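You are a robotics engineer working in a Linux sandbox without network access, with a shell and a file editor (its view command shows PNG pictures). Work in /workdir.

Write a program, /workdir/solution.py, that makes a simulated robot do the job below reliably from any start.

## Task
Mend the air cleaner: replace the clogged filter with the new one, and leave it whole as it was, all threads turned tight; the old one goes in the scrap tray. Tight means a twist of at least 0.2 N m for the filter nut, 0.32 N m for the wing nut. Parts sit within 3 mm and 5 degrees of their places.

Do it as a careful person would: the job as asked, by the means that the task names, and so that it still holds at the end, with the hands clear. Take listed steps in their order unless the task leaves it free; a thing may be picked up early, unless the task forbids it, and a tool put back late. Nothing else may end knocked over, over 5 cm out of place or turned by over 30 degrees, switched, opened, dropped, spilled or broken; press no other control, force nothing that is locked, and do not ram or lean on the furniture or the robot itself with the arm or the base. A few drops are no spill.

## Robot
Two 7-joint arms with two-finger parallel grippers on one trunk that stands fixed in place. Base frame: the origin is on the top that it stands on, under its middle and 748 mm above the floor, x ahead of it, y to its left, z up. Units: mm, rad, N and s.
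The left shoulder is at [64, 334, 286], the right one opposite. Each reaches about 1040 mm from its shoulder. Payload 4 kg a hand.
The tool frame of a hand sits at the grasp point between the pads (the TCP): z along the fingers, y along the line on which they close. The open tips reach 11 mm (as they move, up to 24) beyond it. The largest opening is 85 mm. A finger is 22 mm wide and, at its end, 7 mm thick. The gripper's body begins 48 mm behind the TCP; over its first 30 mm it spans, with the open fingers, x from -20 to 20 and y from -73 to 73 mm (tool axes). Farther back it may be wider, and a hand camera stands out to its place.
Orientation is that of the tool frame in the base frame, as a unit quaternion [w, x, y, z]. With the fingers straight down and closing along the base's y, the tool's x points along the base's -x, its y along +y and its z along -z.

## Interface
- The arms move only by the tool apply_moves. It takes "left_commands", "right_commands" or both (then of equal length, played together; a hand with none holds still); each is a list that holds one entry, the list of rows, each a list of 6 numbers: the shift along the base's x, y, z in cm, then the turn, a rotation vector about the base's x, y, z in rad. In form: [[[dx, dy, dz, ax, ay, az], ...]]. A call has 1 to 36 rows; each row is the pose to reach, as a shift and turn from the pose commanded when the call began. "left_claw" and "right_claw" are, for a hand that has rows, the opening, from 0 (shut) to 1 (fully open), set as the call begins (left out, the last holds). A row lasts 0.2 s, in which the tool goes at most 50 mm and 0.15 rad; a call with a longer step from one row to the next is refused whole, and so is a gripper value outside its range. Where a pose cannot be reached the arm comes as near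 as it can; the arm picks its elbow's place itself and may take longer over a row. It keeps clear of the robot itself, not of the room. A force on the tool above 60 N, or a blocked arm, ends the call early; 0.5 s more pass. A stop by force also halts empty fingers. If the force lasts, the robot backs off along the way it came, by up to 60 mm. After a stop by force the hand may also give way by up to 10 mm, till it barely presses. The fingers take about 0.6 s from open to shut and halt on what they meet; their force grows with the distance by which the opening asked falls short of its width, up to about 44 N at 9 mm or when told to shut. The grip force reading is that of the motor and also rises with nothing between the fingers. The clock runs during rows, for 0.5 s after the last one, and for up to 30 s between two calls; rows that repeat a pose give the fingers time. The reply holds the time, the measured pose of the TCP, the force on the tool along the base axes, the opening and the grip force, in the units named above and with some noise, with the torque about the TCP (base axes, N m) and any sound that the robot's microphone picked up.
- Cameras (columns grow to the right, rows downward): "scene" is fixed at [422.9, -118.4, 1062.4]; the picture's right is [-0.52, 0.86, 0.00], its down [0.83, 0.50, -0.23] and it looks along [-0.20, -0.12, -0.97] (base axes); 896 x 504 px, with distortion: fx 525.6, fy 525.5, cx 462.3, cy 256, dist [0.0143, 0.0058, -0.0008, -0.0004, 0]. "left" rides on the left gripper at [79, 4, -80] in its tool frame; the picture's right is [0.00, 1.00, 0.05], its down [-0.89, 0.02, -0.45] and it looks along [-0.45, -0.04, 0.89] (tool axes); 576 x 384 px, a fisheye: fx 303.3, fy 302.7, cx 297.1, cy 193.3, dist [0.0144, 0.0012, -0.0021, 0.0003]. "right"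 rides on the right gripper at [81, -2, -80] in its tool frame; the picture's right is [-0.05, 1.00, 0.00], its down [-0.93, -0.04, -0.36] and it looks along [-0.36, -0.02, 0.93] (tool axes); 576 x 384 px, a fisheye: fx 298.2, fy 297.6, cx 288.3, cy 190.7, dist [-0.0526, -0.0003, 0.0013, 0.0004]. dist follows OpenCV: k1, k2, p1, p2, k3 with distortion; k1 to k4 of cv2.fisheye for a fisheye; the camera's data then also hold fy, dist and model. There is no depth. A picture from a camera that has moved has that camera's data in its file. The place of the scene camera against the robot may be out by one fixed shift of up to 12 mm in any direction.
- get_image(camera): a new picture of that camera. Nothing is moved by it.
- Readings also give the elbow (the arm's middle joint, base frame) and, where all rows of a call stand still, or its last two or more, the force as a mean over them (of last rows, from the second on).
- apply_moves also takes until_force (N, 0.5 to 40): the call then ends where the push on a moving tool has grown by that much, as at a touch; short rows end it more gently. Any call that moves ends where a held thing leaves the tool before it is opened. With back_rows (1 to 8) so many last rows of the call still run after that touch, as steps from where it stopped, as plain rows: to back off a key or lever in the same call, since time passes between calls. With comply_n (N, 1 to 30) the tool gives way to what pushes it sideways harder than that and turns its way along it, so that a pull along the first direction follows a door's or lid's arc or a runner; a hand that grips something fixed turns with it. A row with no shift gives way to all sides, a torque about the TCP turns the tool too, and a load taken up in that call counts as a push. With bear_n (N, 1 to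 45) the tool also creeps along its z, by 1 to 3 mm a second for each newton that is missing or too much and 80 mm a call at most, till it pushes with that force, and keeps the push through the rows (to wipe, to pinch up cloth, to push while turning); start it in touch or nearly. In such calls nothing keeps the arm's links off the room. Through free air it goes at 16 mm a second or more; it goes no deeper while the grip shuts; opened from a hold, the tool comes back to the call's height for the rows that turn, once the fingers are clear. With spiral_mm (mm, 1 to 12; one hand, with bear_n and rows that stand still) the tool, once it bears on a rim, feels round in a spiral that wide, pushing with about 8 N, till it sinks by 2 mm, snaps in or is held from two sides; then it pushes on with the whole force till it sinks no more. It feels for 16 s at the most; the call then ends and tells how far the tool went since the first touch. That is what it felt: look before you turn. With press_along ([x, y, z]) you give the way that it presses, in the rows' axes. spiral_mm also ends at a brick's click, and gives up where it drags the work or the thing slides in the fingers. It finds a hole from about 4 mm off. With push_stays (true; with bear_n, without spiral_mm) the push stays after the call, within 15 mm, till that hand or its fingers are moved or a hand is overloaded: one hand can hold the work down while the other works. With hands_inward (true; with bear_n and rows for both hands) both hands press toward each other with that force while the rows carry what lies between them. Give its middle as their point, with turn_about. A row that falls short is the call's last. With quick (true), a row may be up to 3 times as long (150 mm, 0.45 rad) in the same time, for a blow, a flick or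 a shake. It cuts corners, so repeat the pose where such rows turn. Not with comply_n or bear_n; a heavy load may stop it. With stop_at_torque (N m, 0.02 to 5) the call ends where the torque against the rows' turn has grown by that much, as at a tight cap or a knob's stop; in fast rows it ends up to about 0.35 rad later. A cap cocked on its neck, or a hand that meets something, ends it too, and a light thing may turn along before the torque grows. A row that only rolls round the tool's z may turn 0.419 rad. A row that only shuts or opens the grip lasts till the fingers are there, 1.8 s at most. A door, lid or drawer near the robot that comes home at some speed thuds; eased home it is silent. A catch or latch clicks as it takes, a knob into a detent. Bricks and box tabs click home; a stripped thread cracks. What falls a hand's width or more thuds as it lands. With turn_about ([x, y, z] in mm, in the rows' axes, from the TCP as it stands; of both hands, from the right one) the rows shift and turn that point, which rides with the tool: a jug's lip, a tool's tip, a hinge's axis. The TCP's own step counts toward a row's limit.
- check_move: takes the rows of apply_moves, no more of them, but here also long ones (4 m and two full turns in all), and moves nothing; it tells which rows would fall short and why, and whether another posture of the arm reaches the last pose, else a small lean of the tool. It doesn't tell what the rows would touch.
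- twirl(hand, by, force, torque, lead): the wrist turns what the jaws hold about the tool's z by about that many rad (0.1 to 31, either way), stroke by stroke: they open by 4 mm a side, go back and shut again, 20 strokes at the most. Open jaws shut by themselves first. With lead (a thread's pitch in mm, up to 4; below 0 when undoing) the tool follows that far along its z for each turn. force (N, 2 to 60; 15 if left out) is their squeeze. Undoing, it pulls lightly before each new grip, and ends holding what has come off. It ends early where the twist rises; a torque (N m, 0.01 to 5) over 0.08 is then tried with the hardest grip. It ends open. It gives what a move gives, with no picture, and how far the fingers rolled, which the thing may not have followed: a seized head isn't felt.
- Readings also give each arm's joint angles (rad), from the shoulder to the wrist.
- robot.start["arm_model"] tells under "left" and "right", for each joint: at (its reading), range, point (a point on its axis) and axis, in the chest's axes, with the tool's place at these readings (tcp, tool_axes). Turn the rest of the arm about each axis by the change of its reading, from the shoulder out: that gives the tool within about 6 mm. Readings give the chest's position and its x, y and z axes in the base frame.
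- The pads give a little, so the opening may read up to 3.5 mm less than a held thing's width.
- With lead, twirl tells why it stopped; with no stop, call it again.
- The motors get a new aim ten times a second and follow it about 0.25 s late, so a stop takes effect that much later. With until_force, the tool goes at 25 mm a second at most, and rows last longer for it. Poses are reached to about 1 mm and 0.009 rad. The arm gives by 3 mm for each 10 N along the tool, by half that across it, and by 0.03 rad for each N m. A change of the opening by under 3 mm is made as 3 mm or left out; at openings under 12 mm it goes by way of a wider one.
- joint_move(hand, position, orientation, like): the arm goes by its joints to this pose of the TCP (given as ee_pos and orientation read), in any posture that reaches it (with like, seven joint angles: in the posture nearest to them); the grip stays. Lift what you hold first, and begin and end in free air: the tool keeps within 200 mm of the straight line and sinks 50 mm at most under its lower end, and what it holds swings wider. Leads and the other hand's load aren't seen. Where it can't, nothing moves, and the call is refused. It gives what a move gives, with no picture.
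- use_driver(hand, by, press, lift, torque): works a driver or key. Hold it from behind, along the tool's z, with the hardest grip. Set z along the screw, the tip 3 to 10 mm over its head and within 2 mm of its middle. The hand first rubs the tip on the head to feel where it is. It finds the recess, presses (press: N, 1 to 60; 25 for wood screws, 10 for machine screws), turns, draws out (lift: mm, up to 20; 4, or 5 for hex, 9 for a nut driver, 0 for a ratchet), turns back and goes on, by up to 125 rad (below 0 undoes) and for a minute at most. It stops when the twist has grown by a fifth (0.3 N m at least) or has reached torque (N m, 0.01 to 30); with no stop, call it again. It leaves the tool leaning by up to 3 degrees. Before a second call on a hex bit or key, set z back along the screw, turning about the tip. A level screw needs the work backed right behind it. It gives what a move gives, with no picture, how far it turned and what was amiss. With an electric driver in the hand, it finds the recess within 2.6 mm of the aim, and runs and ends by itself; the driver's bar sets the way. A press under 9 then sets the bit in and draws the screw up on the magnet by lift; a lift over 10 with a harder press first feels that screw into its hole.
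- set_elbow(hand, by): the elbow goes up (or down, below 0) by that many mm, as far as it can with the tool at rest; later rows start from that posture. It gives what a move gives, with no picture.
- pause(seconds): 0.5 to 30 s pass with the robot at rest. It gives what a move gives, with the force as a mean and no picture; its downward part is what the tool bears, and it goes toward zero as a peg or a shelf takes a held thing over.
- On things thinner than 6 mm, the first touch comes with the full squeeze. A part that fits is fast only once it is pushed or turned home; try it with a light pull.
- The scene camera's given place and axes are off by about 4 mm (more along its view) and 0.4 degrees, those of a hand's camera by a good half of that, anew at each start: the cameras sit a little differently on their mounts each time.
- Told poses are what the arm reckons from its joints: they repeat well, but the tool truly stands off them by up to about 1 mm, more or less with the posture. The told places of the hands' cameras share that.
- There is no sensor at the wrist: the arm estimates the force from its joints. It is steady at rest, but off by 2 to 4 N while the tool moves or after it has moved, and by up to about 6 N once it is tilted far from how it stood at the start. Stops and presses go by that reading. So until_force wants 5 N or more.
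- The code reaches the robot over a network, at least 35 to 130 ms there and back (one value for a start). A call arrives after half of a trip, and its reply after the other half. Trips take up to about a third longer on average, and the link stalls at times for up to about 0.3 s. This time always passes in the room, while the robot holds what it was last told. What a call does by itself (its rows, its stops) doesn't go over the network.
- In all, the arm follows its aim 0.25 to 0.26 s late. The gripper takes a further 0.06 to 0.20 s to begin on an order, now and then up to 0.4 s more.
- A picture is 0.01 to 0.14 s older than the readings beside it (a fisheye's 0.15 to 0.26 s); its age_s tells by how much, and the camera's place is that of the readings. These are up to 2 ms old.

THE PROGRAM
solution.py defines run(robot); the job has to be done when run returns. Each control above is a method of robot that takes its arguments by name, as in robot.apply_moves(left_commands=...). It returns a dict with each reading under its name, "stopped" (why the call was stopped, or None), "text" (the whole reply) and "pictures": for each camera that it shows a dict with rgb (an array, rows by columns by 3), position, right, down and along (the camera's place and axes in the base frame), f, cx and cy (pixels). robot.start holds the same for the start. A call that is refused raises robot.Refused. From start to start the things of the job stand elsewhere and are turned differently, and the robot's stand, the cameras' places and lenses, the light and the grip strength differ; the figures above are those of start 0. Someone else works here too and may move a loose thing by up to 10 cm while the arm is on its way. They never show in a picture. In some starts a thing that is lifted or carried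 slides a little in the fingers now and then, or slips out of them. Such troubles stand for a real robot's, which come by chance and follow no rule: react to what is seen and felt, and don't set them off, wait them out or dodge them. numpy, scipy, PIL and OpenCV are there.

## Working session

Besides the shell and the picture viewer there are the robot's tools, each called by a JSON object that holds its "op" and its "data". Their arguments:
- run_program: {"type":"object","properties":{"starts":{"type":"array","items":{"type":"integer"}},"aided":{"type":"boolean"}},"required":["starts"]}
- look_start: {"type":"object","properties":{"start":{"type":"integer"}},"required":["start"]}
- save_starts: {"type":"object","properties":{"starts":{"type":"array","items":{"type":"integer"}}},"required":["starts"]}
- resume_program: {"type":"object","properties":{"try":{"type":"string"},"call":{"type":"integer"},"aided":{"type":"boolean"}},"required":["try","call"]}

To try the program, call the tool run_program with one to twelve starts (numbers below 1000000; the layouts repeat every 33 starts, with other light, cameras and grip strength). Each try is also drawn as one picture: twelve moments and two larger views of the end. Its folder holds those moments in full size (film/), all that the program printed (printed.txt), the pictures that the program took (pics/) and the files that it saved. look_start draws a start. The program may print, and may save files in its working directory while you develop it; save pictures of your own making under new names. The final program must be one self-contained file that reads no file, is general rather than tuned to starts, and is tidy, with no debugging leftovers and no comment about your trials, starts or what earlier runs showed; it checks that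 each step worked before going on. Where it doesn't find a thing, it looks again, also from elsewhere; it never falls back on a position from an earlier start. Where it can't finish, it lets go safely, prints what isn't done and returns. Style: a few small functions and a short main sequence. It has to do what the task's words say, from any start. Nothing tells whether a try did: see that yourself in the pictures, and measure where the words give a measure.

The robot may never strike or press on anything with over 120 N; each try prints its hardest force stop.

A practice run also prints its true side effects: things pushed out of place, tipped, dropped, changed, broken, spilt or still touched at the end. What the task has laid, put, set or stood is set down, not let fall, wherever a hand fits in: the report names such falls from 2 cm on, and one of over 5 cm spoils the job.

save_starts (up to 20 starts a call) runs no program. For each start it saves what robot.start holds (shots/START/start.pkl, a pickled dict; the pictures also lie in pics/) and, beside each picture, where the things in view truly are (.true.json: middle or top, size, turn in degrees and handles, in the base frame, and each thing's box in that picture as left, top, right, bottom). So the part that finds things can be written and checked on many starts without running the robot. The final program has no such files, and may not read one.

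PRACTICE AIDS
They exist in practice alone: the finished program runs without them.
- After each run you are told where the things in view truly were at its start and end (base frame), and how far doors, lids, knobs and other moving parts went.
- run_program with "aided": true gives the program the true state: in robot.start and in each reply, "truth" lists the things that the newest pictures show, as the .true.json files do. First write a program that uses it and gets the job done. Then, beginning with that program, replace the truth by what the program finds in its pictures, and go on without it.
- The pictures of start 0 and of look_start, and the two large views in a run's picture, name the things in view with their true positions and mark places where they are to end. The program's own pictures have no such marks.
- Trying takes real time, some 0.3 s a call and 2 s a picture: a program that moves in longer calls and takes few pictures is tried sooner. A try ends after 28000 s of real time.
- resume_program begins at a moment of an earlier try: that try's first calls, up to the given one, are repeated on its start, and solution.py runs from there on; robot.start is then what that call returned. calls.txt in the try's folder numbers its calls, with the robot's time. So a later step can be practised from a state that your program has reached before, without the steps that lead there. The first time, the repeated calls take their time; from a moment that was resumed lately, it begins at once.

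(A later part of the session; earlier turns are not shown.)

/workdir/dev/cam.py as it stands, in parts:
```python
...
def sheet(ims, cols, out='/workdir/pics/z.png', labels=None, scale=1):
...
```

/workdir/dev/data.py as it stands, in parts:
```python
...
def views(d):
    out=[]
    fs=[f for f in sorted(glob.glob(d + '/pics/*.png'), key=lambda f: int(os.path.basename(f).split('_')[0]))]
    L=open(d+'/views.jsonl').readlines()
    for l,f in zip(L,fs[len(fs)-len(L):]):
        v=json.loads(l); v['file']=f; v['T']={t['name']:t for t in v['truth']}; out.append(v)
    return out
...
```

```bash
cd /workdir && cat src/3_vision.py src/9_debug.py
```

```text
def mesh_edges(rings):
    """Short pieces of the edges of a stack of rings: middle, span, both faces' normals, weight, is-a-ring."""
    after = np.roll(rings, -1, 1)
    normals = np.cross(after[:-1] - rings[1:], after[1:] - rings[:-1])
    normals /= norm(normals, axis=-1, keepdims=True)
    cap = np.broadcast_to([0, 0, 1], normals[:1].shape)
    pieces = []
    for edges, is_ring in (([rings, after, np.r_[-cap, normals], np.r_[normals, cap]], True),
                           ([rings[:-1], rings[1:], normals, np.roll(normals, 1, 1)], False)):
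        for start, end, one, other in np.stack(edges, 2).reshape(-1, 4, 3):
            count = int(norm(end - start) / np.ptp(rings) * 5) + 1
            span = (end - start) / count
            in_end_face = one[2] * other[2] > 0.99
            if is_ring or not in_end_face:
                pieces += [np.r_[start + span * (k + 0.5), span, one, other, 3 if in_end_face else 1, is_ring]
                           for k in range(count)]
    return pieces


class Part:
    """A loose thing: its shape and colour, and where it was last known to be."""

    def __init__(self, name, colour, outline, seat=0, tight=0, wings=None):
        self.name, self.colour, self.tight, self.winged = name, colour, tight, bool(wings)
        solids = [[np.c_[radius * heading(np.arange(24) * np.pi / 12), np.full(24, z)] for radius, z in outline]]
        if wings:
            half, inner, outer, *levels = wings
            corners = np.array([(half, inner), (half, outer), (-half, outer), (-half, inner)])
            solids += [[np.c_[side * corners, np.full(4, z)] for z in levels] for side in (1, -1)]
        self.edges = np.float32([piece for solid in solids for piece in mesh_edges(np.array(solid))])
        self.nominal = np.array([*self.edges[:, 1:3].max(0), 2 * outline[-2][0], seat])
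        self.edges[:, 2] -= self.nominal[1] / 2
        self.pose = np.zeros(6)
        self.on_stud = False
        self.resize(1.0)

    def resize(self, scale):
        """Set the measures; the waist is the width gripped, the seat the foot's height on the stud."""
        self.scale = scale
        self.radius, self.height, self.waist, self.seat = self.nominal * scale
        self.grip = max(self.height + 4, TIP_REACH + 2)  # height of the TCP over the foot

    @property
    def upright(self):
        return abs(self.pose[4]) < 0.3

    def points(self):
        return self.pose[:3] + Rotation.from_euler('ZYZ', self.pose[3:]).apply(self.edges[:, :3] * self.scale)

    def cylinder(self):
        points = self.points()
        return *self.pose[:2], norm(points[:, :2] - self.pose[:2], axis=1).max(), points[:, 2].max()

    def rests(self):
        """Upright, upside down and on its side: for each, the rows (height of the middle, yaw, tilt, roll)."""
        yaws = np.arange(24) * np.pi / 12
        ends = [[(self.height / 2, yaw, tilt, 0) for yaw in yaws[:12 if self.winged else 1]] for tilt in (0, np.pi)]
        if self.winged:
            return ends + [[(self.waist / 2, yaw, np.pi / 2, roll) for yaw in yaws for roll in (-0.27, 0.27)]]
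        return ends + [[(self.radius, yaw, np.pi / 2, 0) for yaw in yaws]]


def is_red(red, yellow, light, bench):
    return (red > 0.5) & (yellow < red - 0.1)


def is_orange(red, yellow, light, bench):
    return (red > bench[0] + 0.13) & (yellow > 0) | is_brass(red, yellow, light, bench)


def is_brass(red, yellow, light, bench):
    return (yellow > bench[1] + 0.1) & (yellow > red - 0.05)


def is_dark(red, yellow, light, bench):
    return (light < bench[2] - 0.35) & (red < 0.3) & (yellow < 0.3)


def is_dull(red, yellow, light, bench):
    return (light < bench[2] + 0.1) & (abs(red - 0.2) < 0.3)


def is_blue(red, yellow, light, bench):
    return (red < -0.12) & (red + yellow < -0.45)


class View:
    """A picture of a hand camera."""

    def __init__(self, picture, error):
        self.picture = picture
        self.eye = np.float32(picture['position'] - error)
        self.axes = np.float32([picture['right'], picture['down'], picture['along']])
        red, green, blue = cv2.split(np.log(cv2.GaussianBlur(np.float32(picture['rgb']), (0, 0), 1) + 8))
        self.tones = np.dstack([red - green, green - blue, red])  # redness, yellowness, lightness
        middle = self.plan(self.tones, 0)[BENCH_MIDDLE]
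        self.bench_tone = np.median(np.r_[middle[middle[:, :2].sum(1) > 0.15], self.tones[100, ::20]], 0)
        self.fields = {}

    def project(self, points):
        x, y, z = np.moveaxis(np.float32(points - self.eye) @ self.axes.T, -1, 0)
        off_axis = np.hypot(x, y) + 1e-6
        angle = np.arctan2(off_axis, z)
        bent = angle / off_axis * np.polyval(np.float32([*self.picture['dist'][::-1], 1]), angle ** 2)
        return np.stack([x * bent * self.picture['f'] + self.picture['cx'],
                         y * bent * self.picture['fy'] + self.picture['cy']], -1, dtype=np.float32)

    def plan(self, image, z):
        """The image laid onto BENCH_GRID at a height; zero where the camera does not see."""
        points = np.dstack([BENCH_GRID, np.full(BENCH_GRID.shape[:2], z)])
        return cv2.remap(np.float32(image), self.project(points), None, cv2.INTER_LINEAR)

    def coloured(self, part):
        """The pixels that could belong to the part."""
        return np.uint8(part.colour(*cv2.split(self.tones), self.bench_tone))

    def edges(self, part, blur):
        """Directions of the edges beside the part's colour, as vectors of twice their angle."""
        blur = max(1, round(blur * self.picture['f'] / max(self.eye[2] - part.pose[2], 100)))
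        if (part, blur) not in self.fields:
            soft = cv2.GaussianBlur(np.log(np.float32(self.picture['rgb']) + 25), (0, 0), blur)
            down, right = np.gradient(soft, axis=(0, 1))
            doubled = ((right + 1j * down) ** 2).sum(-1)
            doubled /= abs(doubled) + (0.05 / blur ** 0.7) ** 2
            doubled *= cv2.dilate(self.coloured(part), np.ones((2 * blur + 5,) * 2))
            self.fields[part, blur] = np.float32(np.dstack([doubled.real, doubled.imag]))
        return self.fields[part, blur]

    def match(self, part, poses, blur):
        """For each pose of the part, the share of its visible edges that the picture shows."""
        turns = np.float32(Rotation.from_euler('ZYZ', poses[:, 3:]).as_matrix())
        points, spans = part.edges[:, :3] * part.scale, part.edges[:, 3:6] * part.scale
        eyes = np.einsum('ni,nij->nj', self.eye - poses[:, :3], turns)
        one, other = (eyes @ normals.T > (points * normals).sum(1)
                      for normals in (part.edges[:, 6:9], part.edges[:, 9:12]))
        weights = ((one != other) | (one & (part.edges[:, 13] > 0))) * part.edges[:, 12]
        used = weights.any(0)
        start, end = (self.project((points + spans * half)[used] @ turns.transpose(0, 2, 1) + poses[:, None, :3])
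                      for half in (-0.05, 0.05))
        u, v = np.moveaxis(end - start, -1, 0)
        length = np.hypot(u, v) + 1e-6
        seen = cv2.remap(self.edges(part, blur), (start + end) / 2, None, cv2.INTER_LINEAR)
        along = (seen[..., 0] * (v * v - u * u) - seen[..., 1] * 2 * u * v) / length
        return (along * weights[:, used]).sum(1) / (length * weights[:, used]).sum(1)

    def bare_bench(self):
        """The cells of BENCH_GRID that show the bench's own smooth colour."""
        tones = self.plan(self.tones, 0)
        alike = norm((tones - self.bench_tone) / [0.1, 0.16, 0.6], axis=-1) < 1
        smooth = norm(np.gradient(tones[..., 2] - tones[..., :2].sum(-1)), axis=0) < 0.12
        alike = ndimage.binary_opening(ndimage.median_filter(alike, 5) & smooth, iterations=2)
        patches = ndimage.label(alike)[0]
        alike &= np.bincount(patches[BENCH_MIDDLE], minlength=patches.max() + 1)[patches] > 200
        stains = ndimage.label(~alike)[0]
        return alike | (np.bincount(stains.ravel())[stains] < 70)


def scores(views, part, poses, blur):
    """How well each pose of the part agrees with the two views that show it best."""
    batches = np.array_split(poses, len(poses) // 400 + 1)
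    each = [np.concatenate([view.match(part, batch, blur) for batch in batches]) for view in views]
    return np.sort(each, axis=0)[-2:].mean(0)


def refine(views, part, poses, free):
    """Climb from the likeliest poses along the free coordinates; returns the best score and pose."""
    poses = poses[np.argsort(-scores(views, part, poses, 2))[:12]]
    moves = np.diag([1, 1, 1, *[1 / part.radius] * 3])[free]
    moves = np.r_[np.zeros((1, 6)), moves, -moves]
    for step, blur in ((2, 2), (1, 1), (0.4, 0.5), (0.15, 0.5)):
        for _ in range(2 * len(free)):
            tried = poses[:, None] + step * moves
            merit = scores(views, part, tried.reshape(-1, 6), blur).reshape(len(poses), -1)
            poses = tried[np.arange(len(poses)), merit.argmax(1)]
    return merit.max(), poses[merit.max(1).argmax()]


def fit(views, part, region, floor, rests):
    """The best score and pose of the part resting on the floor (a height for each cell) in a region."""
    size = int(2 * part.radius / CELL)
    hints = [ndimage.uniform_filter(view.plan(view.coloured(part), floor + part.height / 2), size) for view in views]
    cells = region & (np.sort(hints, axis=0)[-2:].min(0) > 0.08)
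    places = np.c_[BENCH_GRID[cells], floor[cells], np.zeros((cells.sum(), 3))]
    best = 0, part.pose
    for rest in rests if cells.any() else []:
        poses = (places[:, None] + np.pad(rest, ((0, 0), (2, 0)))).reshape(-1, 6)
        score, pose = refine(views, part, poses, [0, 1, 3] if len(rest) > 1 else [0, 1])
        if score > best[0] + 0.02:
            best = score, pose
    return best


def find_tray(views, tray, bench):
    """The tray is the largest patch of blue. True if it was seen."""
    blue = np.sort([view.plan(view.coloured(tray), bench + 25) for view in views], axis=0)[-2:].min(0) > 0.5
    patches = ndimage.label(ndimage.binary_closing(blue, iterations=2))[0]
    counts = np.bincount(patches.ravel(), minlength=2)[1:]
    if counts.max() * CELL ** 2 < 6000:
        return False
    tray.pose[:3] = *cv2.minAreaRect(np.float32(BENCH_GRID[patches == counts.argmax() + 1]))[0], bench + 18
    return True


def within(xy, distance):
    return norm(BENCH_GRID - xy[:2], axis=-1) < distance
import sys, json, time, traceback
_run = run
def _f(v, n=1): return ' '.join(f'{x:.{n}f}' for x in np.ravel(v))
def _log(*a): print(*a, file=open('log.txt', 'a'))
class _Spy:
    def __init__(s, robot):
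        s.robot, s.start, s.Refused, s.n, s.last = robot, robot.start, robot.Refused, 0, robot.start
    def where(s):
        names = [f.name for f in traceback.extract_stack()[:-2]]
        names = [n for n in names[len(names) - names[::-1].index('run'):] if n not in ('play', 'attempt', '<lambda>', '<listcomp>')]
        if len(names) > 2 and names[-2] in ('to_height', 'align'): names = names[:-1]
        if len(names) > 2 and names[-2] in ('touch', 'go', 'grasp', 'park'): names = names[:-1]
        return '/'.join(names[-3:])
    def apply_moves(s, **kw):
        r = s.last = s.robot.apply_moves(**kw); s.n += 1
        h = 'left' if 'left_commands' in kw else 'right'; g = lambda k: r[f'{h}_{k}']
        e = Rotation.from_quat(np.roll(g('orientation'), -1)).as_euler('ZYX')
        extra = [l for l in r['text'].split('\n') if not l.startswith(('left_', 'right_', 'chest', 'clock')) and 'joints allow' not in l and 'stops so far' not in l]
        extra = [re.sub(r'stopped in row.*force on the tool changed.*', 'TOUCH', re.sub(r'stopped in row.*torque grew.*', 'TORQUE', l)) for l in extra]
        _log(f"{s.n} {r['clock']:.0f} {h[0]} {s.where()} p={_f(g('ee_pos'))} y={e[0]:.2f}" + (f" l={e[1]:.2f}" if abs(e[1]) > .02 else '') + f" F={_f(g('contact_force'), 0)} Tz={g('ft_torque')[2]:.2f} w={g('grip_width')}" + (f" q={_f(g('joint angles'))}" if s.where().endswith(('go', 'swing')) or extra[:1] not in ([], ['TOUCH'], ['TORQUE']) else ''), *extra)
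        return r
    def check_move(s, **kw):
        r = s.robot.check_move(**kw); s.n += 1
        _log(s.n, 'check', r['text'][:110]); return r
    def get_image(s, camera):
        r = s.robot.get_image(camera=camera); s.n += 1
        T = r.get('truth', [])
        if STUB: r['pictures'][camera]['truth'] = T
        part = None; f = sys._getframe()
        while f and part is None: part = f.f_locals.get('part'); f = f.f_back
        name = getattr(part, 'name', None)
        json.dump(dict(n=s.n, cam=camera, where=s.where(), part=name, truth=T, **{k: s.last.get(f'{camera}_{k}') for k in ('ee_pos', 'orientation', 'grip_width')}), o := open('views.jsonl', 'a'), default=lambda a: np.array(a).tolist()); o.write('\n'); o.close()
        _log(s.n, 'PIC', s.where(), *[f"{t['name']} c={_f(t['centre'], 0)} foot={t['foot_top_z'][0]} yaw={t['yaw']} tilt={t['tilt']}" for t in T if t['name'] == name])
        return r
    def __getattr__(s, k):
        def call(**kw):
            r = getattr(s.robot, k)(**kw); s.n += 1; _log(s.n, k, kw, r.get('clock'), r.get(f"{kw.get('hand')}_joint angles"), r.get(f"{kw.get('hand')}_ee_pos"), r.get('stopped')); return r
        return call
def run(robot):
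    try: _run(_Spy(robot)); print('END cpu', round(time.process_time()))
    except Exception as e:
        _log(traceback.format_exc()); print('FAIL', repr(e)[:200])
```

```bash
cd /workdir && cat src/4_job.py
```

```text
class Job:
    """The arms, the things, and what has been learned about the bench."""

    def __init__(self, robot):
        self.arms = [Arm(robot, 'left'), Arm(robot, 'right')]
        self.wing_nut = Part('wing nut', 22, 20, 18, 142, tight=0.32)
        self.cover = Part('filter cover', 41, 94, 46, 48)
        self.nut = Part('filter nut', 13.3, 16, 26.5, 108, tight=0.2)
        self.old = Part('clogged filter', 28, 60, 56, 48)
        self.new = Part('new filter', 28, 60, 56, 48, on_stud=False)
        self.tray = Part('scrap tray', 88, 36, on_stud=False)
        self.parts = [self.wing_nut, self.cover, self.nut, self.old, self.new, self.tray]
        self.bench = 0.0            # z of the bench
        self.scale = 1.0            # size of this air cleaner against the nominal measures
        self.stud = None            # x, y of the stud
        self.main = None            # the arm that works at the stud
        self.stroke = None          # yaws between which that hand rolls there
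        self.bare = None            # cells of BENCH_GRID free of fixed things
        self.relay = None           # a place kept free for passing a filter from hand to hand

    def set_scale(self, scale):
        for part in self.parts[:-1]:
            for measure in ('radius', 'height', 'waist', 'seat'):
                setattr(part, measure, getattr(part, measure) * scale / self.scale)
        self.scale = scale

    @property
    def stud_tip(self):
        return self.bench + STUD_HEIGHT * self.scale

    def cruise(self, load):
        return self.stud_tip + (12 + load.grip if load else 60)

    def go(self, arm, pose, **options):
        """Move an arm over everything to a pose, with the other arm out of its way."""
        for other in self.arms:
            if other is not arm:
                self.park(other)
        arm.parked = False
        arm.swing(pose, self.cruise(arm.load), **options)

    def park(self, arm):
        if not arm.parked:
            arm.swing(np.array([200, 700 * arm.outward, 400, 1.2 * arm.outward, 0]), self.cruise(None))
            arm.parked = True

    def standing(self, but):
        """What stands on the bench, as upright cylinders: x, y, radius, top."""
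        loose = [(*part.xy, part.radius, self.bench + part.height + 5) for part in self.parts
                 if part is not but and not part.on_stud and part.xy is not None]
        columns = [(*arm.foot, 50, 600) for arm in self.arms]
        return np.array(loose + columns + TRUNK + [(*self.stud, self.cover.radius, self.stud_tip)])

    def obstacles(self, xy, but):
        """The cylinders near a place. Unknown things are taken to rise steeply from their edges."""
        inside = ndimage.distance_transform_edt(~self.bare) * CELL
        near = (inside > 0) & (norm(BENCH_GRID - xy, axis=-1) < 170)
        unknown = np.c_[BENCH_GRID[near], np.zeros(near.sum()), self.bench + 1.7 * inside[near]]
        return np.r_[unknown, self.standing(but)]


def clearance(pose, opening, obstacles):
    """Least gap between the hand (tips, fingers, knuckles, body, camera) and the obstacles."""
    finger = np.array([(0, opening / 2 + 4, 20, 12), (0, opening / 2 + 14, -12, 18), (0, 53, -35, 24)])
    hand = np.r_[finger, finger * [1, -1, 1, 1], [(0, 0, -75, 48), (0, 0, -220, 48), (70, 0, -55, 35)]]
    points = pose[:3] + attitude(*pose[3:]).apply(hand[:, :3])
    beside = norm(points[:, None, :2] - obstacles[:, :2], axis=-1) - hand[:, 3:] - obstacles[:, 2]
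    return np.maximum(beside, points[:, 2:] - obstacles[:, 3]).min()


def stance(job, arm, part, xy, lean, yaw=None, floor=0.0):
    """The best pose in which the arm can hold the part standing at xy, or None."""
    ahead = arm.bearing(xy)
    twists = np.linspace(-1.8, 1.8, 19) if yaw is None else wrap(yaw - ahead, np.pi) + np.pi * np.arange(-1, 2)
    poses = [np.r_[xy, job.bench + floor + part.grip, ahead + twist, lean] for twist in twists if abs(twist) < 2.3]
    poses = [pose for pose in poses if arm.reaches(pose) and arm.reaches(at_height(pose, job.cruise(part)))]
    if not poses:
        return None
    obstacles = job.obstacles(xy, part)
    gaps = np.array([clearance(pose, part.opening, obstacles) for pose in poses])
    best = np.argmax(np.minimum(gaps, 15) - 3 * abs(np.array(poses)[:, 3] - ahead))
    return poses[best] if gaps[best] > 2 else None


def taker(job, part, xy, wish, **where):
    """An arm and a pose for the part at xy: the wished (arm, lean) if that can be, else the most upright."""
    for arm, lean in [wish] + [(arm, lean) for lean in (0, 0.2, -0.2, 0.4, -0.4, 0.6, -0.6) for arm in job.arms]:
        pose = stance(job, arm, part, xy, lean, **where)
        if pose is not None:
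            return arm, pose
    raise Trouble(f'no hand can get to the {part.name} or to its place')


def free_spot(job, part, holds):
    """A clear place on the bench that suits every (arm, lean), as a pose for the first of them."""
    room = ndimage.distance_transform_edt(job.bare) * CELL
    for x, y, radius, _ in job.standing(part):
        room = np.minimum(room, norm(BENCH_GRID - [x, y], axis=-1) - radius - 15)
    merit = np.minimum(room - part.radius, 50) - norm((BENCH_GRID - [230, job.stud[1]]) * [0.2, 0.04], axis=-1)
    if job.relay is not None and len(holds) == 1:
        merit -= np.maximum(part.radius + 100 - norm(BENCH_GRID - job.relay, axis=-1), 0)
    usable = (room > part.radius + 10) & (BENCH_GRID[..., 0] > 0) & (BENCH_GRID % 15 == 0).all(-1)
    for xy in BENCH_GRID[usable][np.argsort(-merit[usable])]:
        poses = [stance(job, arm, part, xy, lean) for arm, lean in holds]
        if all(pose is not None for pose in poses):
            return poses[0]
    raise Trouble(f'there is no free place for the {part.name}')


def survey(job):
    """Look over the bench with both hands; find the cleaner, the new filter and the tray."""
    pictures = []
    for arm in sorted(job.arms, key=lambda arm: -arm.aim[1] * arm.outward):
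        arm.swing(np.array([300, 420 * arm.outward, 400, 0, 0]), 0)
        pictures.append(arm.look())
    for arm in job.arms:
        job.go(arm, np.array([300, 130 * arm.outward, 400, 0, 0]))
        pictures.append(arm.look())
    for part in (job.cover, job.new, job.tray):
        if not sight(job, pictures, part):
            raise Trouble(f'the {part.name} was not found')
    job.bare = sum(bare_bench(picture).astype(int) for picture in pictures) >= 2
    job.bare |= norm(BENCH_GRID - job.new.xy, axis=-1) < 50
    job.bare |= norm(BENCH_GRID - job.tray.xy, axis=-1) < 100
    job.stud = job.cover.xy
    job.main = min(job.arms, key=lambda arm: abs(norm(job.stud - arm.foot) - 470))


def feel_top(arm, expected, margin):
    """Height of the surface under the nearly shut fingertips."""
    arm.to_height(expected + TIP_REACH + margin)
    if not arm.touch(expected + TIP_REACH - margin):
        raise Trouble('nothing was felt where a surface should be')
    top = arm.pose[2] - TIP_REACH
    arm.to_height(arm.aim[2] + 10)
    return top


def measure(job):
    """Feel the heights of the bench and the cleaner, and find how far the hand can roll over it."""
    arm = job.main
    job.set_scale(1.1)
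    pose = free_spot(job, job.old, [(arm, 0)] + [(other, 0) for other in job.arms if other is not arm])
    job.relay = pose[:2]
    job.go(arm, at_height(pose, 130), opening=0)
    job.bench = feel_top(arm, 0, 25)
    job.go(arm, np.r_[job.stud, job.cruise(None), arm.bearing(job.stud) / 2, 0], opening=85)
    sight(job, [arm.look()], job.wing_nut)
    job.stud = job.wing_nut.xy
    arm.line(np.r_[job.stud, arm.aim[2:]], opening=0, wait=3)
    job.set_scale(1)
    nominal = job.wing_nut.seat + job.wing_nut.height
    job.set_scale((feel_top(arm, job.bench + nominal, 25) - job.bench) / nominal)
    arm.to_height(job.cruise(None), opening=85)
    job.stroke = find_stroke(job)
    for yaw in np.linspace(*job.stroke[::-1], 3):
        arm.line(np.r_[job.stud, job.cruise(None), yaw, 0], rate=0.28)
        arm.play([arm.aim])
        arm.look()


def find_stroke(job):
    """The half turn over the stud, or as much of it as there is, that strains the arm least."""
    arm, limits = job.main, []
    for way in (-0.1, 0.1):
        poses = [np.r_[job.stud, job.bench + job.nut.seat + job.nut.grip, way * k, 0] for k in range(33)]
        short = re.search(r'row (\d+)', arm.robot.check_move(**arm.rows(poses))['text'])
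        limits.append(way * (int(short[1]) - 2 if short else 32))
    length = min(np.pi, limits[1] - limits[0])
    if length < 2.4:
        raise Trouble('the hand has no room to turn the nuts')
    slack = min(0.3, (limits[1] - limits[0] - length) / 2)
    first = np.clip(arm.bearing(job.stud) - length / 2, limits[0] + slack, limits[1] - length - slack)
    return first, first + length


def pick(job, part, wish):
    """Take a part from the bench, looking again on the way down. Returns the arm that holds it."""
    for _ in range(TRIES):
        arm, pose = taker(job, part, part.xy, wish, yaw=part.yaw)
        job.go(arm, at_height(pose, job.cruise(None)), opening=85)
        locate(job, arm, part)
        if norm(part.xy - pose[:2]) > 12:
            continue
        arm.line(np.r_[part.xy, pose[2] + 45, pose[3:]])
        locate(job, arm, part)
        if norm(part.xy - arm.aim[:2]) > 8 or part.yaw is not None and abs(wrap(part.yaw - pose[3], np.pi)) > 0.25:
            continue
        arm.open(part.opening)
        arm.align(np.r_[part.xy, pose[2] + 30, pose[3:]])
        if arm.touch(pose[2]) and arm.aim[2] > pose[2] + 4:
            continue
        arm.grasp(part)
        arm.look()
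        return arm
    raise Trouble(f'the {part.name} could not be picked up')


def locate(job, arm, part):
    if not sight(job, [arm.look()], part):
        raise SystemError(f'the {part.name} was not found')


def set_down(job, arm, pose):
    """Stand the held part at the pose, by touch, and draw the hand up."""
    part = arm.load
    job.go(arm, at_height(pose, job.cruise(part)))
    arm.look()
    arm.to_height(pose[2] + 20)
    if not arm.touch(pose[2] - 10):
        raise Trouble(f'there is nothing to stand the {part.name} on')
    part.xy, part.yaw = pose[:2], None if part.yaw is None else pose[3]
    arm.open(part.opening)
    arm.to_height(pose[2] + 45)
    arm.open(85)
    locate(job, arm, part)


def is_free(arm):
    """Pull lightly at the held nut, to feel whether a thread holds it."""
    before = arm.pose[2]
    arm.to_height(before + 4)
    return arm.pose[2] > before + 2.5


def unscrew(job, part):
    """Turn a nut off stroke by stroke; ends holding it. Each half turn also shows the stud's axis."""
    arm, (first, last), z = job.main, job.stroke, job.main.aim[2]
    for _ in range(30):
        start = arm.pose
        z += PITCH * (last - start[3]) / (2 * np.pi)
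        arm.line(np.r_[arm.aim[:2], z, last, 0], rate=0.3)
        middle = (start[:2] + arm.pose[:2]) / 2
        if is_free(arm):
            return
        if last - start[3] > 2.7:
            job.stud = (job.stud + middle) / 2
        arm.line(np.r_[job.stud, z, first, 0], rate=0.35, wait=2, opening=part.opening)
        arm.grasp(part)
    raise Trouble(f'the {part.name} does not come off')


def take_off(job, part):
    """Take the uppermost part off the stud; ends holding it over the stud."""
    arm, (first, last) = job.main, job.stroke
    yaw = first if part.tight else (first + last) / 2
    if part.yaw is not None:
        yaw = np.clip(first - 0.2 + (part.yaw - first + 0.2) % np.pi, first, last)
    job.go(arm, np.r_[job.stud, job.cruise(None), yaw, 0], opening=14)
    part.seat = feel_top(arm, job.bench + part.seat + part.height, 8) - job.bench - part.height
    arm.open(part.opening)
    arm.look()
    if arm.touch(job.bench + part.seat + part.grip) and arm.aim[2] > job.bench + part.seat + part.grip + 3:
        raise Trouble(f'the fingers do not get round the {part.name}')
    arm.grasp(part)
    if part.tight:
        unscrew(job, part)
    arm.look()
    arm.to_height(job.cruise(part), step=10)
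    part.on_stud, part.xy = False, job.stud
    arm.look()


def put_aside(job, part):
    take_off(job, part)
    set_down(job, job.main, free_spot(job, part, [(job.main, 0)]))


def scrap(job, part):
    arm, pose = taker(job, part, job.tray.xy, (job.main, 0), floor=4)
    take_off(job, part)
    if arm is not job.main or pose[4]:
        set_down(job, job.main, free_spot(job, part, [(job.main, 0), (arm, pose[4])]))
        pick(job, part, (arm, pose[4]))
    job.go(arm, at_height(pose, job.cruise(part)))
    locate(job, arm, job.tray)
    set_down(job, arm, stance(job, arm, part, job.tray.xy, pose[4], floor=4))


def tighten(job, part):
    """Turn the seated nut on in small steps until its twist is well over what is asked."""
    arm, twists = job.main, [0.0]
    while arm.aim[3] > job.stroke[0] and len(twists) < 25:
        arm.line(arm.aim - [0, 0, 0, 0.04, 0])
        twists.append(arm.read('ft_torque')[2])
        arm.look()
        if np.mean(twists[-2:]) > part.tight + 0.22:
            return True
    return len(twists) > 8 and np.mean(twists[-8:]) > part.tight + 0.08


def screw_on(job, part):
    arm, (first, last) = job.main, job.stroke
    lowest = job.bench + part.seat + part.grip
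    arm.line(np.r_[arm.aim[:3], first, 0], rate=0.25, bear_n=5)
    z = arm.pose[2]
    arm.look()
    if is_free(arm):
        raise Trouble(f'the {part.name} did not catch the thread')
    for _ in range(30):
        z = max(z - PITCH / 2, lowest)
        arm.line(np.r_[job.stud, z + PITCH / 2, last, 0], rate=0.35, wait=2, opening=part.opening)
        arm.grasp(part)
        if arm.line(np.r_[job.stud, z, first, 0], rate=0.25, stop_at_torque=0.25) and tighten(job, part):
            return
    raise Trouble(f'the {part.name} does not get tight')


def put_on(job, part):
    arm = pick(job, part, (job.main, 0))
    if arm is not job.main or abs(arm.aim[4]) > 0.1:
        set_down(job, arm, free_spot(job, part, [(arm, arm.aim[4]), (job.main, 0)]))
        arm = pick(job, part, (job.main, 0))
    pose = np.r_[job.stud, job.cruise(part), job.stroke[1] if part.tight else np.mean(job.stroke), 0]
    job.go(arm, pose)
    arm.look()
    arm.align(pose)
    seated = job.bench + part.seat + part.grip
    arm.touch(seated - 6)
    arm.look()
    if arm.aim[2] > seated + (12 if part is job.nut else 8.5 if part.tight else 4):
        arm.play([arm.aim] * 2, bear_n=8, spiral_mm=6)
        arm.look()
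    if part.tight:
        screw_on(job, part)
    arm.open(part.opening)
    arm.to_height(job.cruise(None))
    arm.look()
    arm.line(np.r_[job.stud, arm.aim[2:]], opening=14, wait=2)
    top = job.bench + part.seat + part.height
    if abs(feel_top(arm, top, 12) - top) > 2.5:
        raise Trouble(f'the {part.name} is not down on its seat')


def run(robot):
    job = Job(robot)
    survey(job)
    measure(job)
    for part in (job.wing_nut, job.cover, job.nut):
        put_aside(job, part)
    scrap(job, job.old)
    job.new.seat = job.old.seat
    for part in (job.new, job.nut, job.cover, job.wing_nut):
        put_on(job, part)
    job.park(job.main)
```

```bash
cd /workdir && cat dev/cam.py dev/data.py dev/vt.py dev/t7.py dev/t6.py dev/build.py dev/plan.py dev/ed.py; ls runs; nproc; free -g
```

```text
import numpy as np, cv2, json, pickle
from PIL import Image
np.set_printoptions(precision=2, suppress=True, linewidth=200)
def load(path):
    p = json.load(open(path.replace('.png', '.json')))
    p = {k: (np.array(v, float) if isinstance(v, list) else v) for k, v in p.items()}
    p['rgb'] = np.array(Image.open(path).convert('RGB')); return p
def axes(p): return np.array([p['right'], p['down'], p['along']])
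def K(p): return np.array([[p['f'], 0, p['cx']], [0, p['fy'], p['cy']], [0, 0, 1]])
def rays(p, uv):
    uv = np.array(uv, float).reshape(-1, 1, 2)
    n = cv2.fisheye.undistortPoints(uv, K(p), p['dist']) if p['model'] == 'fisheye' else cv2.undistortPoints(uv, K(p), p['dist'])
    d = np.c_[n.reshape(-1, 2), np.ones(len(n))] @ axes(p)
    return d / np.linalg.norm(d, axis=1)[:, None]
def hit(p, uv, v, ax=2):
    d = rays(p, uv); return p['position'] + d * ((v - p['position'][ax]) / d[:, ax])[:, None]
def proj(p, P):
    c = (np.array(P, float) - p['position']) @ axes(p).T
    x, y, z = c[..., 0], c[..., 1], c[..., 2]; k = p['dist']
    if p['model'] == 'fisheye':
        r = np.hypot(x, y) + 1e-9; t = np.arctan2(r, z); t2 = t * t
        s = t * (1 + t2 * (k[0] + t2 * (k[1] + t2 * (k[2] + t2 * k[3])))) / r; u, v = x * s, y * s
    else:
        x, y = x / z, y / z; r2 = x * x + y * y; s = 1 + r2 * (k[0] + r2 * (k[1] + r2 * k[4]))
        u = x * s + 2 * k[2] * x * y + k[3] * (r2 + 2 * x * x); v = y * s + k[2] * (r2 + 2 * y * y) + 2 * k[3] * x * y
    return np.stack([p['f'] * u + p['cx'], p['fy'] * v + p['cy']], -1)
def start(s): return pickle.load(open(f'/workdir/shots/{s}/start.pkl', 'rb'))
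def truth(s):
    th = {}
    for c in ('scene', 'left', 'right'):
        for t in json.load(open(f'/workdir/shots/{s}/pics/000_{c}.true.json'))['things']: th[t['name']] = t
    return th
def sheet(ims, cols, out='/workdir/pics/z.png', labels=None, scale=1):
    ims = [np.array(Image.open(i).convert('RGB')) if isinstance(i, str) else i for i in ims]
    ims = [np.dstack([i] * 3) if i.ndim == 2 else i for i in ims]
    if scale != 1: ims = [cv2.resize(i, None, fx=scale, fy=scale, interpolation=cv2.INTER_CUBIC if scale > 1 else cv2.INTER_AREA) for i in ims]
    h = max(i.shape[0] for i in ims); w = max(i.shape[1] for i in ims)
    S = np.zeros((h * -(-len(ims) // cols), w * cols, 3), np.uint8)
    for k, i in enumerate(ims):
        y, x = k // cols * h, k % cols * w
        S[y:y + i.shape[0], x:x + i.shape[1]] = np.clip(i, 0, 255)
        if labels is not None: cv2.putText(S, str(labels[k]), (x + 3, y + 16), 0, 0.55, (0, 255, 255), 2)
    Image.fromarray(S).save(out)
from cam import *
import glob, re, os
def runs(pat): return sorted(sum([glob.glob(f'/workdir/runs/{p}_start*') for p in pat.split(',')], []))
def num(d): return int(re.search(r'start(\d+)', d)[1])
def pics(d, skip0=True):
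    out = []
    for f in sorted(glob.glob(d + '/pics/*.png'), key=lambda f: int(os.path.basename(f).split('_')[0])):
        if skip0 and '/000_' in f: continue
        p = load(f); p['file'] = f; p['cam'] = f.split('_')[-1][:-4]; out.append(p)
    return out
def views(d):
    out=[]
    fs=[f for f in sorted(glob.glob(d + '/pics/*.png'), key=lambda f: int(os.path.basename(f).split('_')[0]))]
    L=open(d+'/views.jsonl').readlines()
    for l,f in zip(L,fs[len(fs)-len(L):]):
        v=json.loads(l); v['file']=f; v['T']={t['name']:t for t in v['truth']}; out.append(v)
    return out
def crop(p,P,r,size=300):
    c=proj(p,P); k=p['f']/np.linalg.norm(np.array(P)-p['position'])*r; s=size/2/k
    return cv2.warpAffine(p['rgb'],np.array([[s,0,size/2-s*c[0]],[0,s,size/2-s*c[1]]]),(size,size),flags=cv2.INTER_CUBIC)
from data import *
import types,time,sys
for f in ('1_head','2_arm','3_vision'): exec(open(f'/workdir/src/{f}.py').read())
def parts():
    return {p.name:p for p in (Part('wing nut',is_dark,HUB,142,.32,WINGS),Part('filter cover',is_red,COVER,48),Part('filter nut',is_brass,NUT,108,.2),Part('clogged filter',is_dull,FILTER,48),Part('new filter',is_orange,FILTER,48),Part('scrap tray',is_blue,[(88,0),(88,36)]))}
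Z=np.zeros(3); ONE=np.ones(BENCH_GRID.shape[:2])
from vt import *
PP=parts()
for d in runs(sys.argv[1]):
    T=truth(num(d)%33); W=[View(p,Z) for p in pics(d)[:5] if p['cam']!='scene'][:4]; t0=time.time()
    c=PP['filter cover']; res=[]; region=BENCH_GRID[...,0]>0
    for s in (1,0.94,1.07):
        c.resize(s); sc,po=fit(W,c,region,ONE*(c.seat-5),c.rests()[:1]); res.append((sc,s,po))
    sc,s,po=max(res,key=lambda r:r[0]); c.resize(s)
    sc2,_=fit(W,c,region&~within(po,60),ONE*(c.seat-5),c.rests()[:1])
    n=PP['new filter']; n.resize(s); ns,npo=fit(W,n,~within(po,60),ONE*-5,n.rests()[:1]); ns2,_=fit(W,n,~within(po,60)&~within(npo,50),ONE*-5,n.rests()[:1])
    ok=find_tray(W,PP['scrap tray'],-5)
    print(num(d),f'cover {sc:.2f}/{sc2:.2f} s={s}/{T["filter cover"]["size"][2]/94:.2f}',(po[:2]-T['filter cover']['centre'][:2]).round(),f'new {ns:.2f}/{ns2:.2f}',(npo[:2]-T['new filter']['centre'][:2]).round(),ok,(PP['scrap tray'].pose[:2]-T['scrap tray']['centre'][:2]).round() if 'scrap tray' in T else '',round(time.time()-t0))
from vt import *
from scipy.optimize import minimize
s=91/94
def shapes(name,x):
    if name=='filter cover': return mk(name,[(38,0),(x[0],0),(x[1],x[2]),(x[3],x[4]),(x[5],94),(x[6],94)])
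    if name=='new filter': return mk(name,[(x[0],0),(x[1],0),(x[1],x[2]),(x[1],x[3]),(x[1],60),(x[4],60)])
    if name=='wing nut': return mk(name,[(x[0],0),(x[1],0),(x[1],x[2]),(x[3],x[2])],(x[4],x[5],x[6],x[7],20))
    return mk(name,[(4,0),(7.5,0),(7.5,x[0]),(x[1],x[0]),(x[1],16),(x[2],16)])
V16,V17,V13=views(runs('016')[0]),views(runs('017')[0]),views('/workdir/runs/013_start106')
for name,x,Vs in (('filter cover',[41,41,62,23,75,23,4],V16[:6]),('new filter',[11,28,5,55,4.2],V17[:6]),('wing nut',[4,9,16,3,3.3,9,22,4],V17[6:12]),('filter nut',[4,13.3,4.2],[v for v in V13 if v['part']=='filter nut'][:9])):
    x=np.array(x,float); Ws=[View(load(v['file'])) for v in Vs]; poses=[]
    for v in Vs:
        t=v['T'][name]; poses.append(np.array([[*t['centre'],np.radians(t['yaw']+d),np.radians(t['tilt']),r] for d in (-90,90) for r in (-.25,0,.25)]))
    for it in range(3):
        p=shapes(name,x); p.scale=s; out=[]
        for k,w in enumerate(Ws):
            p.pose=poses[k][0]; q,sc=refine([w],p,poses[k],[0,1,2,3,5] if name=='wing nut' else [0,1,2,3]); poses[k]=q[None]; out.append(round(float(sc),2))
        def f(x):
            q=shapes(name,x); p.edges=q.edges; return np.mean([w.match(p,po,0.5)[0] for w,po in zip(Ws,poses)])
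        for i in range(len(x)):
            c=[x+np.eye(len(x))[i]*d for d in (-1.5,-.8,-.3,0,.3,.8,1.5)]; x=max(c,key=f)
        print(name,out,x)
    print('  err',[np.round(po[0][:3]-v['T'][name]['centre'],1).tolist() for po,v in zip(poses,Vs)])
import sys
mode=sys.argv[1]
fs={'stub':['1_head','2_arm','3_stub','4_job','9_debug'],'debug':['1_head','2_arm','3_vision','4_job','9_debug'],'final':['1_head','2_arm','3_vision','4_job']}[mode]
s='\n\n\n'.join(open(f'/workdir/src/{f}.py').read().strip('\n') for f in fs)+'\n'
if mode!='final': s+=f'STUB = {mode=="stub"}\n'
open('/workdir/solution.py','w').write(s); compile(s,'s','exec'); print(len(s.split('\n')),'lines')
from data import *
import sys,types,time; sys.path.insert(0,'/workdir')
import solution as S
ims=[];lab=[];seen=set()
for d in runs(sys.argv[1]):
    L=num(d)%33
    if L in seen: continue
    seen.add(L); T=truth(L); t0=time.time()
    P=[p for p in pics(d) if p['cam']!='scene'][:4]
    job=S.Job(types.SimpleNamespace(start=start(L))); G=S.BENCH_GRID
    blue=sum((S.plan_view(p,G,20)[...,:2].sum(-1)<-0.5).astype(int) for p in P)>=2
    job.tray.xy=np.median(G[blue],0); job.new.xy=np.array(T['new filter']['centre'][:2]); job.stud=np.array(T['filter cover']['centre'][:2])
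    job.bare=sum(S.bare_bench(p).astype(int) for p in P)>=2
    job.bare|=S.norm(G-job.new.xy,axis=-1)<50; job.bare|=S.norm(G-job.tray.xy,axis=-1)<100
    m=job.main=min(job.arms,key=lambda a:abs(S.norm(job.stud-a.foot)-470))
    job.bench=T['new filter']['foot_top_z'][0]; job.set_scale(T['filter cover']['size'][2]/94)
    im=cv2.resize(np.dstack([job.bare*90]*3).astype(np.uint8),None,fx=1.6,fy=1.6); out=[]
    px=lambda xy:tuple(((np.array(xy)-G[0,0])/5*1.6)[::-1].astype(int).tolist())
    def draw(part,pose,col):
        cv2.circle(im,px(pose[:2]),int(part.radius/5*1.6),col,-1)
        if len(pose)>2: cv2.line(im,px(pose[:2]),px(pose[:2]+80*S.heading(pose[3])),(255,255,255))
    draw(job.tray,job.tray.xy,(0,0,200)); draw(job.cover,job.stud,(0,200,0))
    try:
        job.relay=S.free_spot(job,job.old,[(a,0) for a in job.arms])[:2]
        for part,col in ((job.wing_nut,(255,0,255)),(job.cover,(255,0,0)),(job.nut,(255,255,0))):
            pose=S.free_spot(job,part,[(m,0)]); part.xy=pose[:2]; part.on_stud=False; draw(part,pose,col)
        a,pose=S.taker(job,job.old,job.tray.xy,(m,0),floor=4); draw(job.old,pose,(120,70,30)); out.append(('tray',a.side,pose[4]))
        if a is not m or pose[4]: draw(job.old,S.free_spot(job,job.old,[(m,0),(a,pose[4])]),(120,70,30))
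        a,pose=S.taker(job,job.new,job.new.xy,(m,0)); draw(job.new,pose,(255,130,0)); out.append(('new',a.side,pose[4]))
        if a is not m or pose[4]: draw(job.new,S.free_spot(job,job.new,[(a,pose[4]),(m,0)]),(255,180,100))
    except S.Trouble as e: out.append(e)
    if any(isinstance(o,Exception) for o in out): print(L,m.side,round(S.norm(job.stud-m.foot)),out,round(time.time()-t0,1))
    ims.append(im[::-1,::-1].copy()); lab.append(f'L{L} {m.side}')
sheet(ims,4,labels=lab,scale=0.7)
def sub(f,*pairs):
    p=f'/workdir/src/{f}.py'; s=open(p).read()
    for a,b in zip(pairs[::2],pairs[1::2]):
        assert s.count(a)==1,(s.count(a),a); s=s.replace(a,b)
    open(p,'w').write(s)
002_start1
004_start15
005_start15
006_start15
007_start15
008_start15
009_start15
010_start15
011_start33
011_start38
011_start44
011_start49
011_start55
011_start60
012_start66
012_start67
012_start68
012_start69
012_start70
012_start71
012_start75
012_start78
012_start82
012_start84
012_start89
012_start93
013_start106
013_start112
013_start116
013_start120
013_start129
013_start130
014_start120
015_start129
016_start106
017_start106
2
               total        used        free      shared  buff/cache   available
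Mem:               3           0           3           0           0           3
Swap:              0           0           0
```

View /workdir/start0/pics/000_scene.png

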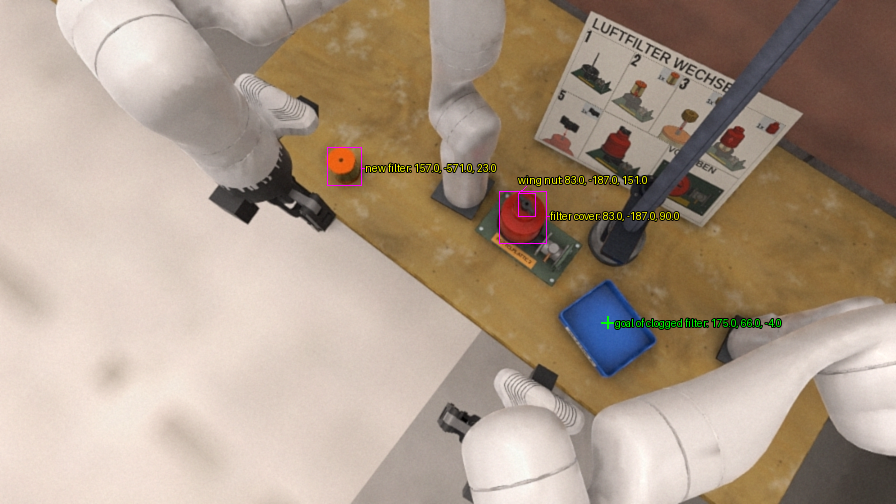

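```bash
cd /workdir/dev && cat > t8.py <<'E'
from vt import *
V=views('/workdir/runs/013_start106')
for i,v in enumerate(V): print(i,v['where'],v['part'],np.round(v['ee_pos']) if v['ee_pos'] else None,v['grip_width'])
sel=[5,6,7,11,12,17,23,24,33,34,45,46]
sheet([V[i]['file'] for i in sel],3,labels=sel,scale=0.8)
E
python t8.py | head -90
```

```text
0 survey/look None [300. 420. 399.] 85.3
1 survey/look None [ 300. -420.  400.] 85.3
2 survey/look None [300. 130. 399.] 85.3
3 survey/look None [ 300. -130.  399.] 85.3
4 measure/look None [139. 106. 221.] 85.3
5 measure/look None [140. 106. 201.] 85.3
6 measure/look None [140. 106. 201.] 85.3
7 measure/look None [139. 106. 201.] 85.3
8 put_aside/take_off/look wing nut [139. 106. 181.] 56.5
9 put_aside/take_off/look wing nut [139. 106. 164.] 17.2
10 put_aside/take_off/look wing nut [139. 106. 179.] 17.2
11 put_aside/set_down/look wing nut [225. 315. 178.] 17.2
12 set_down/locate/look wing nut [225. 315.  65.] 85.3
13 put_aside/take_off/look filter cover [139. 106. 166.] 68.0
14 put_aside/take_off/look filter cover [139. 106. 136.] 43.7
15 put_aside/take_off/look filter cover [139. 106. 248.] 43.7
16 put_aside/set_down/look filter cover [ 285. -270.  247.] 43.7
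17 set_down/locate/look filter cover [ 285. -270.  134.] 85.3
18 put_aside/take_off/look filter nut [139. 106. 149.] 56.5
19 put_aside/take_off/look filter nut [139. 106. 136.] 25.6
20 put_aside/take_off/look filter nut [139. 106. 178.] 25.6
21 put_aside/set_down/look filter nut [165. 240. 178.] 25.6
22 set_down/locate/look filter nut [165. 240.  66.] 85.3
23 scrap/take_off/look clogged filter [138. 106. 133.] 77.9
24 scrap/take_off/look clogged filter [139. 106. 103.] 53.1
25 scrap/take_off/look clogged filter [138. 106. 215.] 53.1
26 scrap/locate/look scrap tray [241. -79. 214.] 53.1
27 scrap/set_down/look clogged filter [241. -79. 214.] 53.1
28 set_down/locate/look clogged filter [242. -79. 105.] 85.3
29 pick/locate/look new filter [260.  57. 201.] 85.3
30 pick/locate/look new filter [260.  57. 102.] 85.3
31 put_on/pick/look new filter [261.  56.  56.] 53.5
32 put_on/look new filter [139. 106. 215.] 53.5
33 put_on/look new filter [139. 106. 103.] 53.5
34 put_on/look new filter [139. 106. 201.] 77.9
35 pick/locate/look filter nut [165. 240. 200.] 85.3
36 pick/locate/look filter nut [165. 240.  66.] 85.3
37 put_on/pick/look filter nut [165. 240.  21.] 25.6
38 put_on/look filter nut [139. 106. 178.] 25.6
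39 put_on/look filter nut [140. 106. 133.] 25.6
40 put_on/screw_on/look filter nut [138. 106. 132.] 25.6
41 screw_on/tighten/look filter nut [138. 106. 123.] 25.2
42 screw_on/tighten/look filter nut [140. 106. 127.] 25.2
43 screw_on/tighten/look filter nut [140. 106. 127.] 25.2
44 screw_on/tighten/look filter nut [139. 106. 126.] 25.2
45 screw_on/tighten/look filter nut [139. 106. 126.] 25.2
46 put_on/look filter nut [139. 106. 201.] 56.1
47 pick/locate/look filter cover [ 286. -270.  200.] 85.3
48 pick/locate/look filter cover [ 286. -270.  134.] 85.3
49 put_on/pick/look filter cover [ 287. -270.   89.] 43.7
50 put_on/look filter cover [140. 106. 247.] 43.7
51 put_on/look filter cover [139. 106. 136.] 43.7
52 put_on/look filter cover [139. 106. 201.] 68.5
53 pick/locate/look wing nut [226. 314. 201.] 85.3
54 pick/locate/look wing nut [225. 314.  65.] 85.3
55 put_on/pick/look wing nut [225. 314.  21.] 17.2
56 put_on/look wing nut [139. 106. 179.] 17.2
57 put_on/look wing nut [139. 106. 163.] 17.2
```

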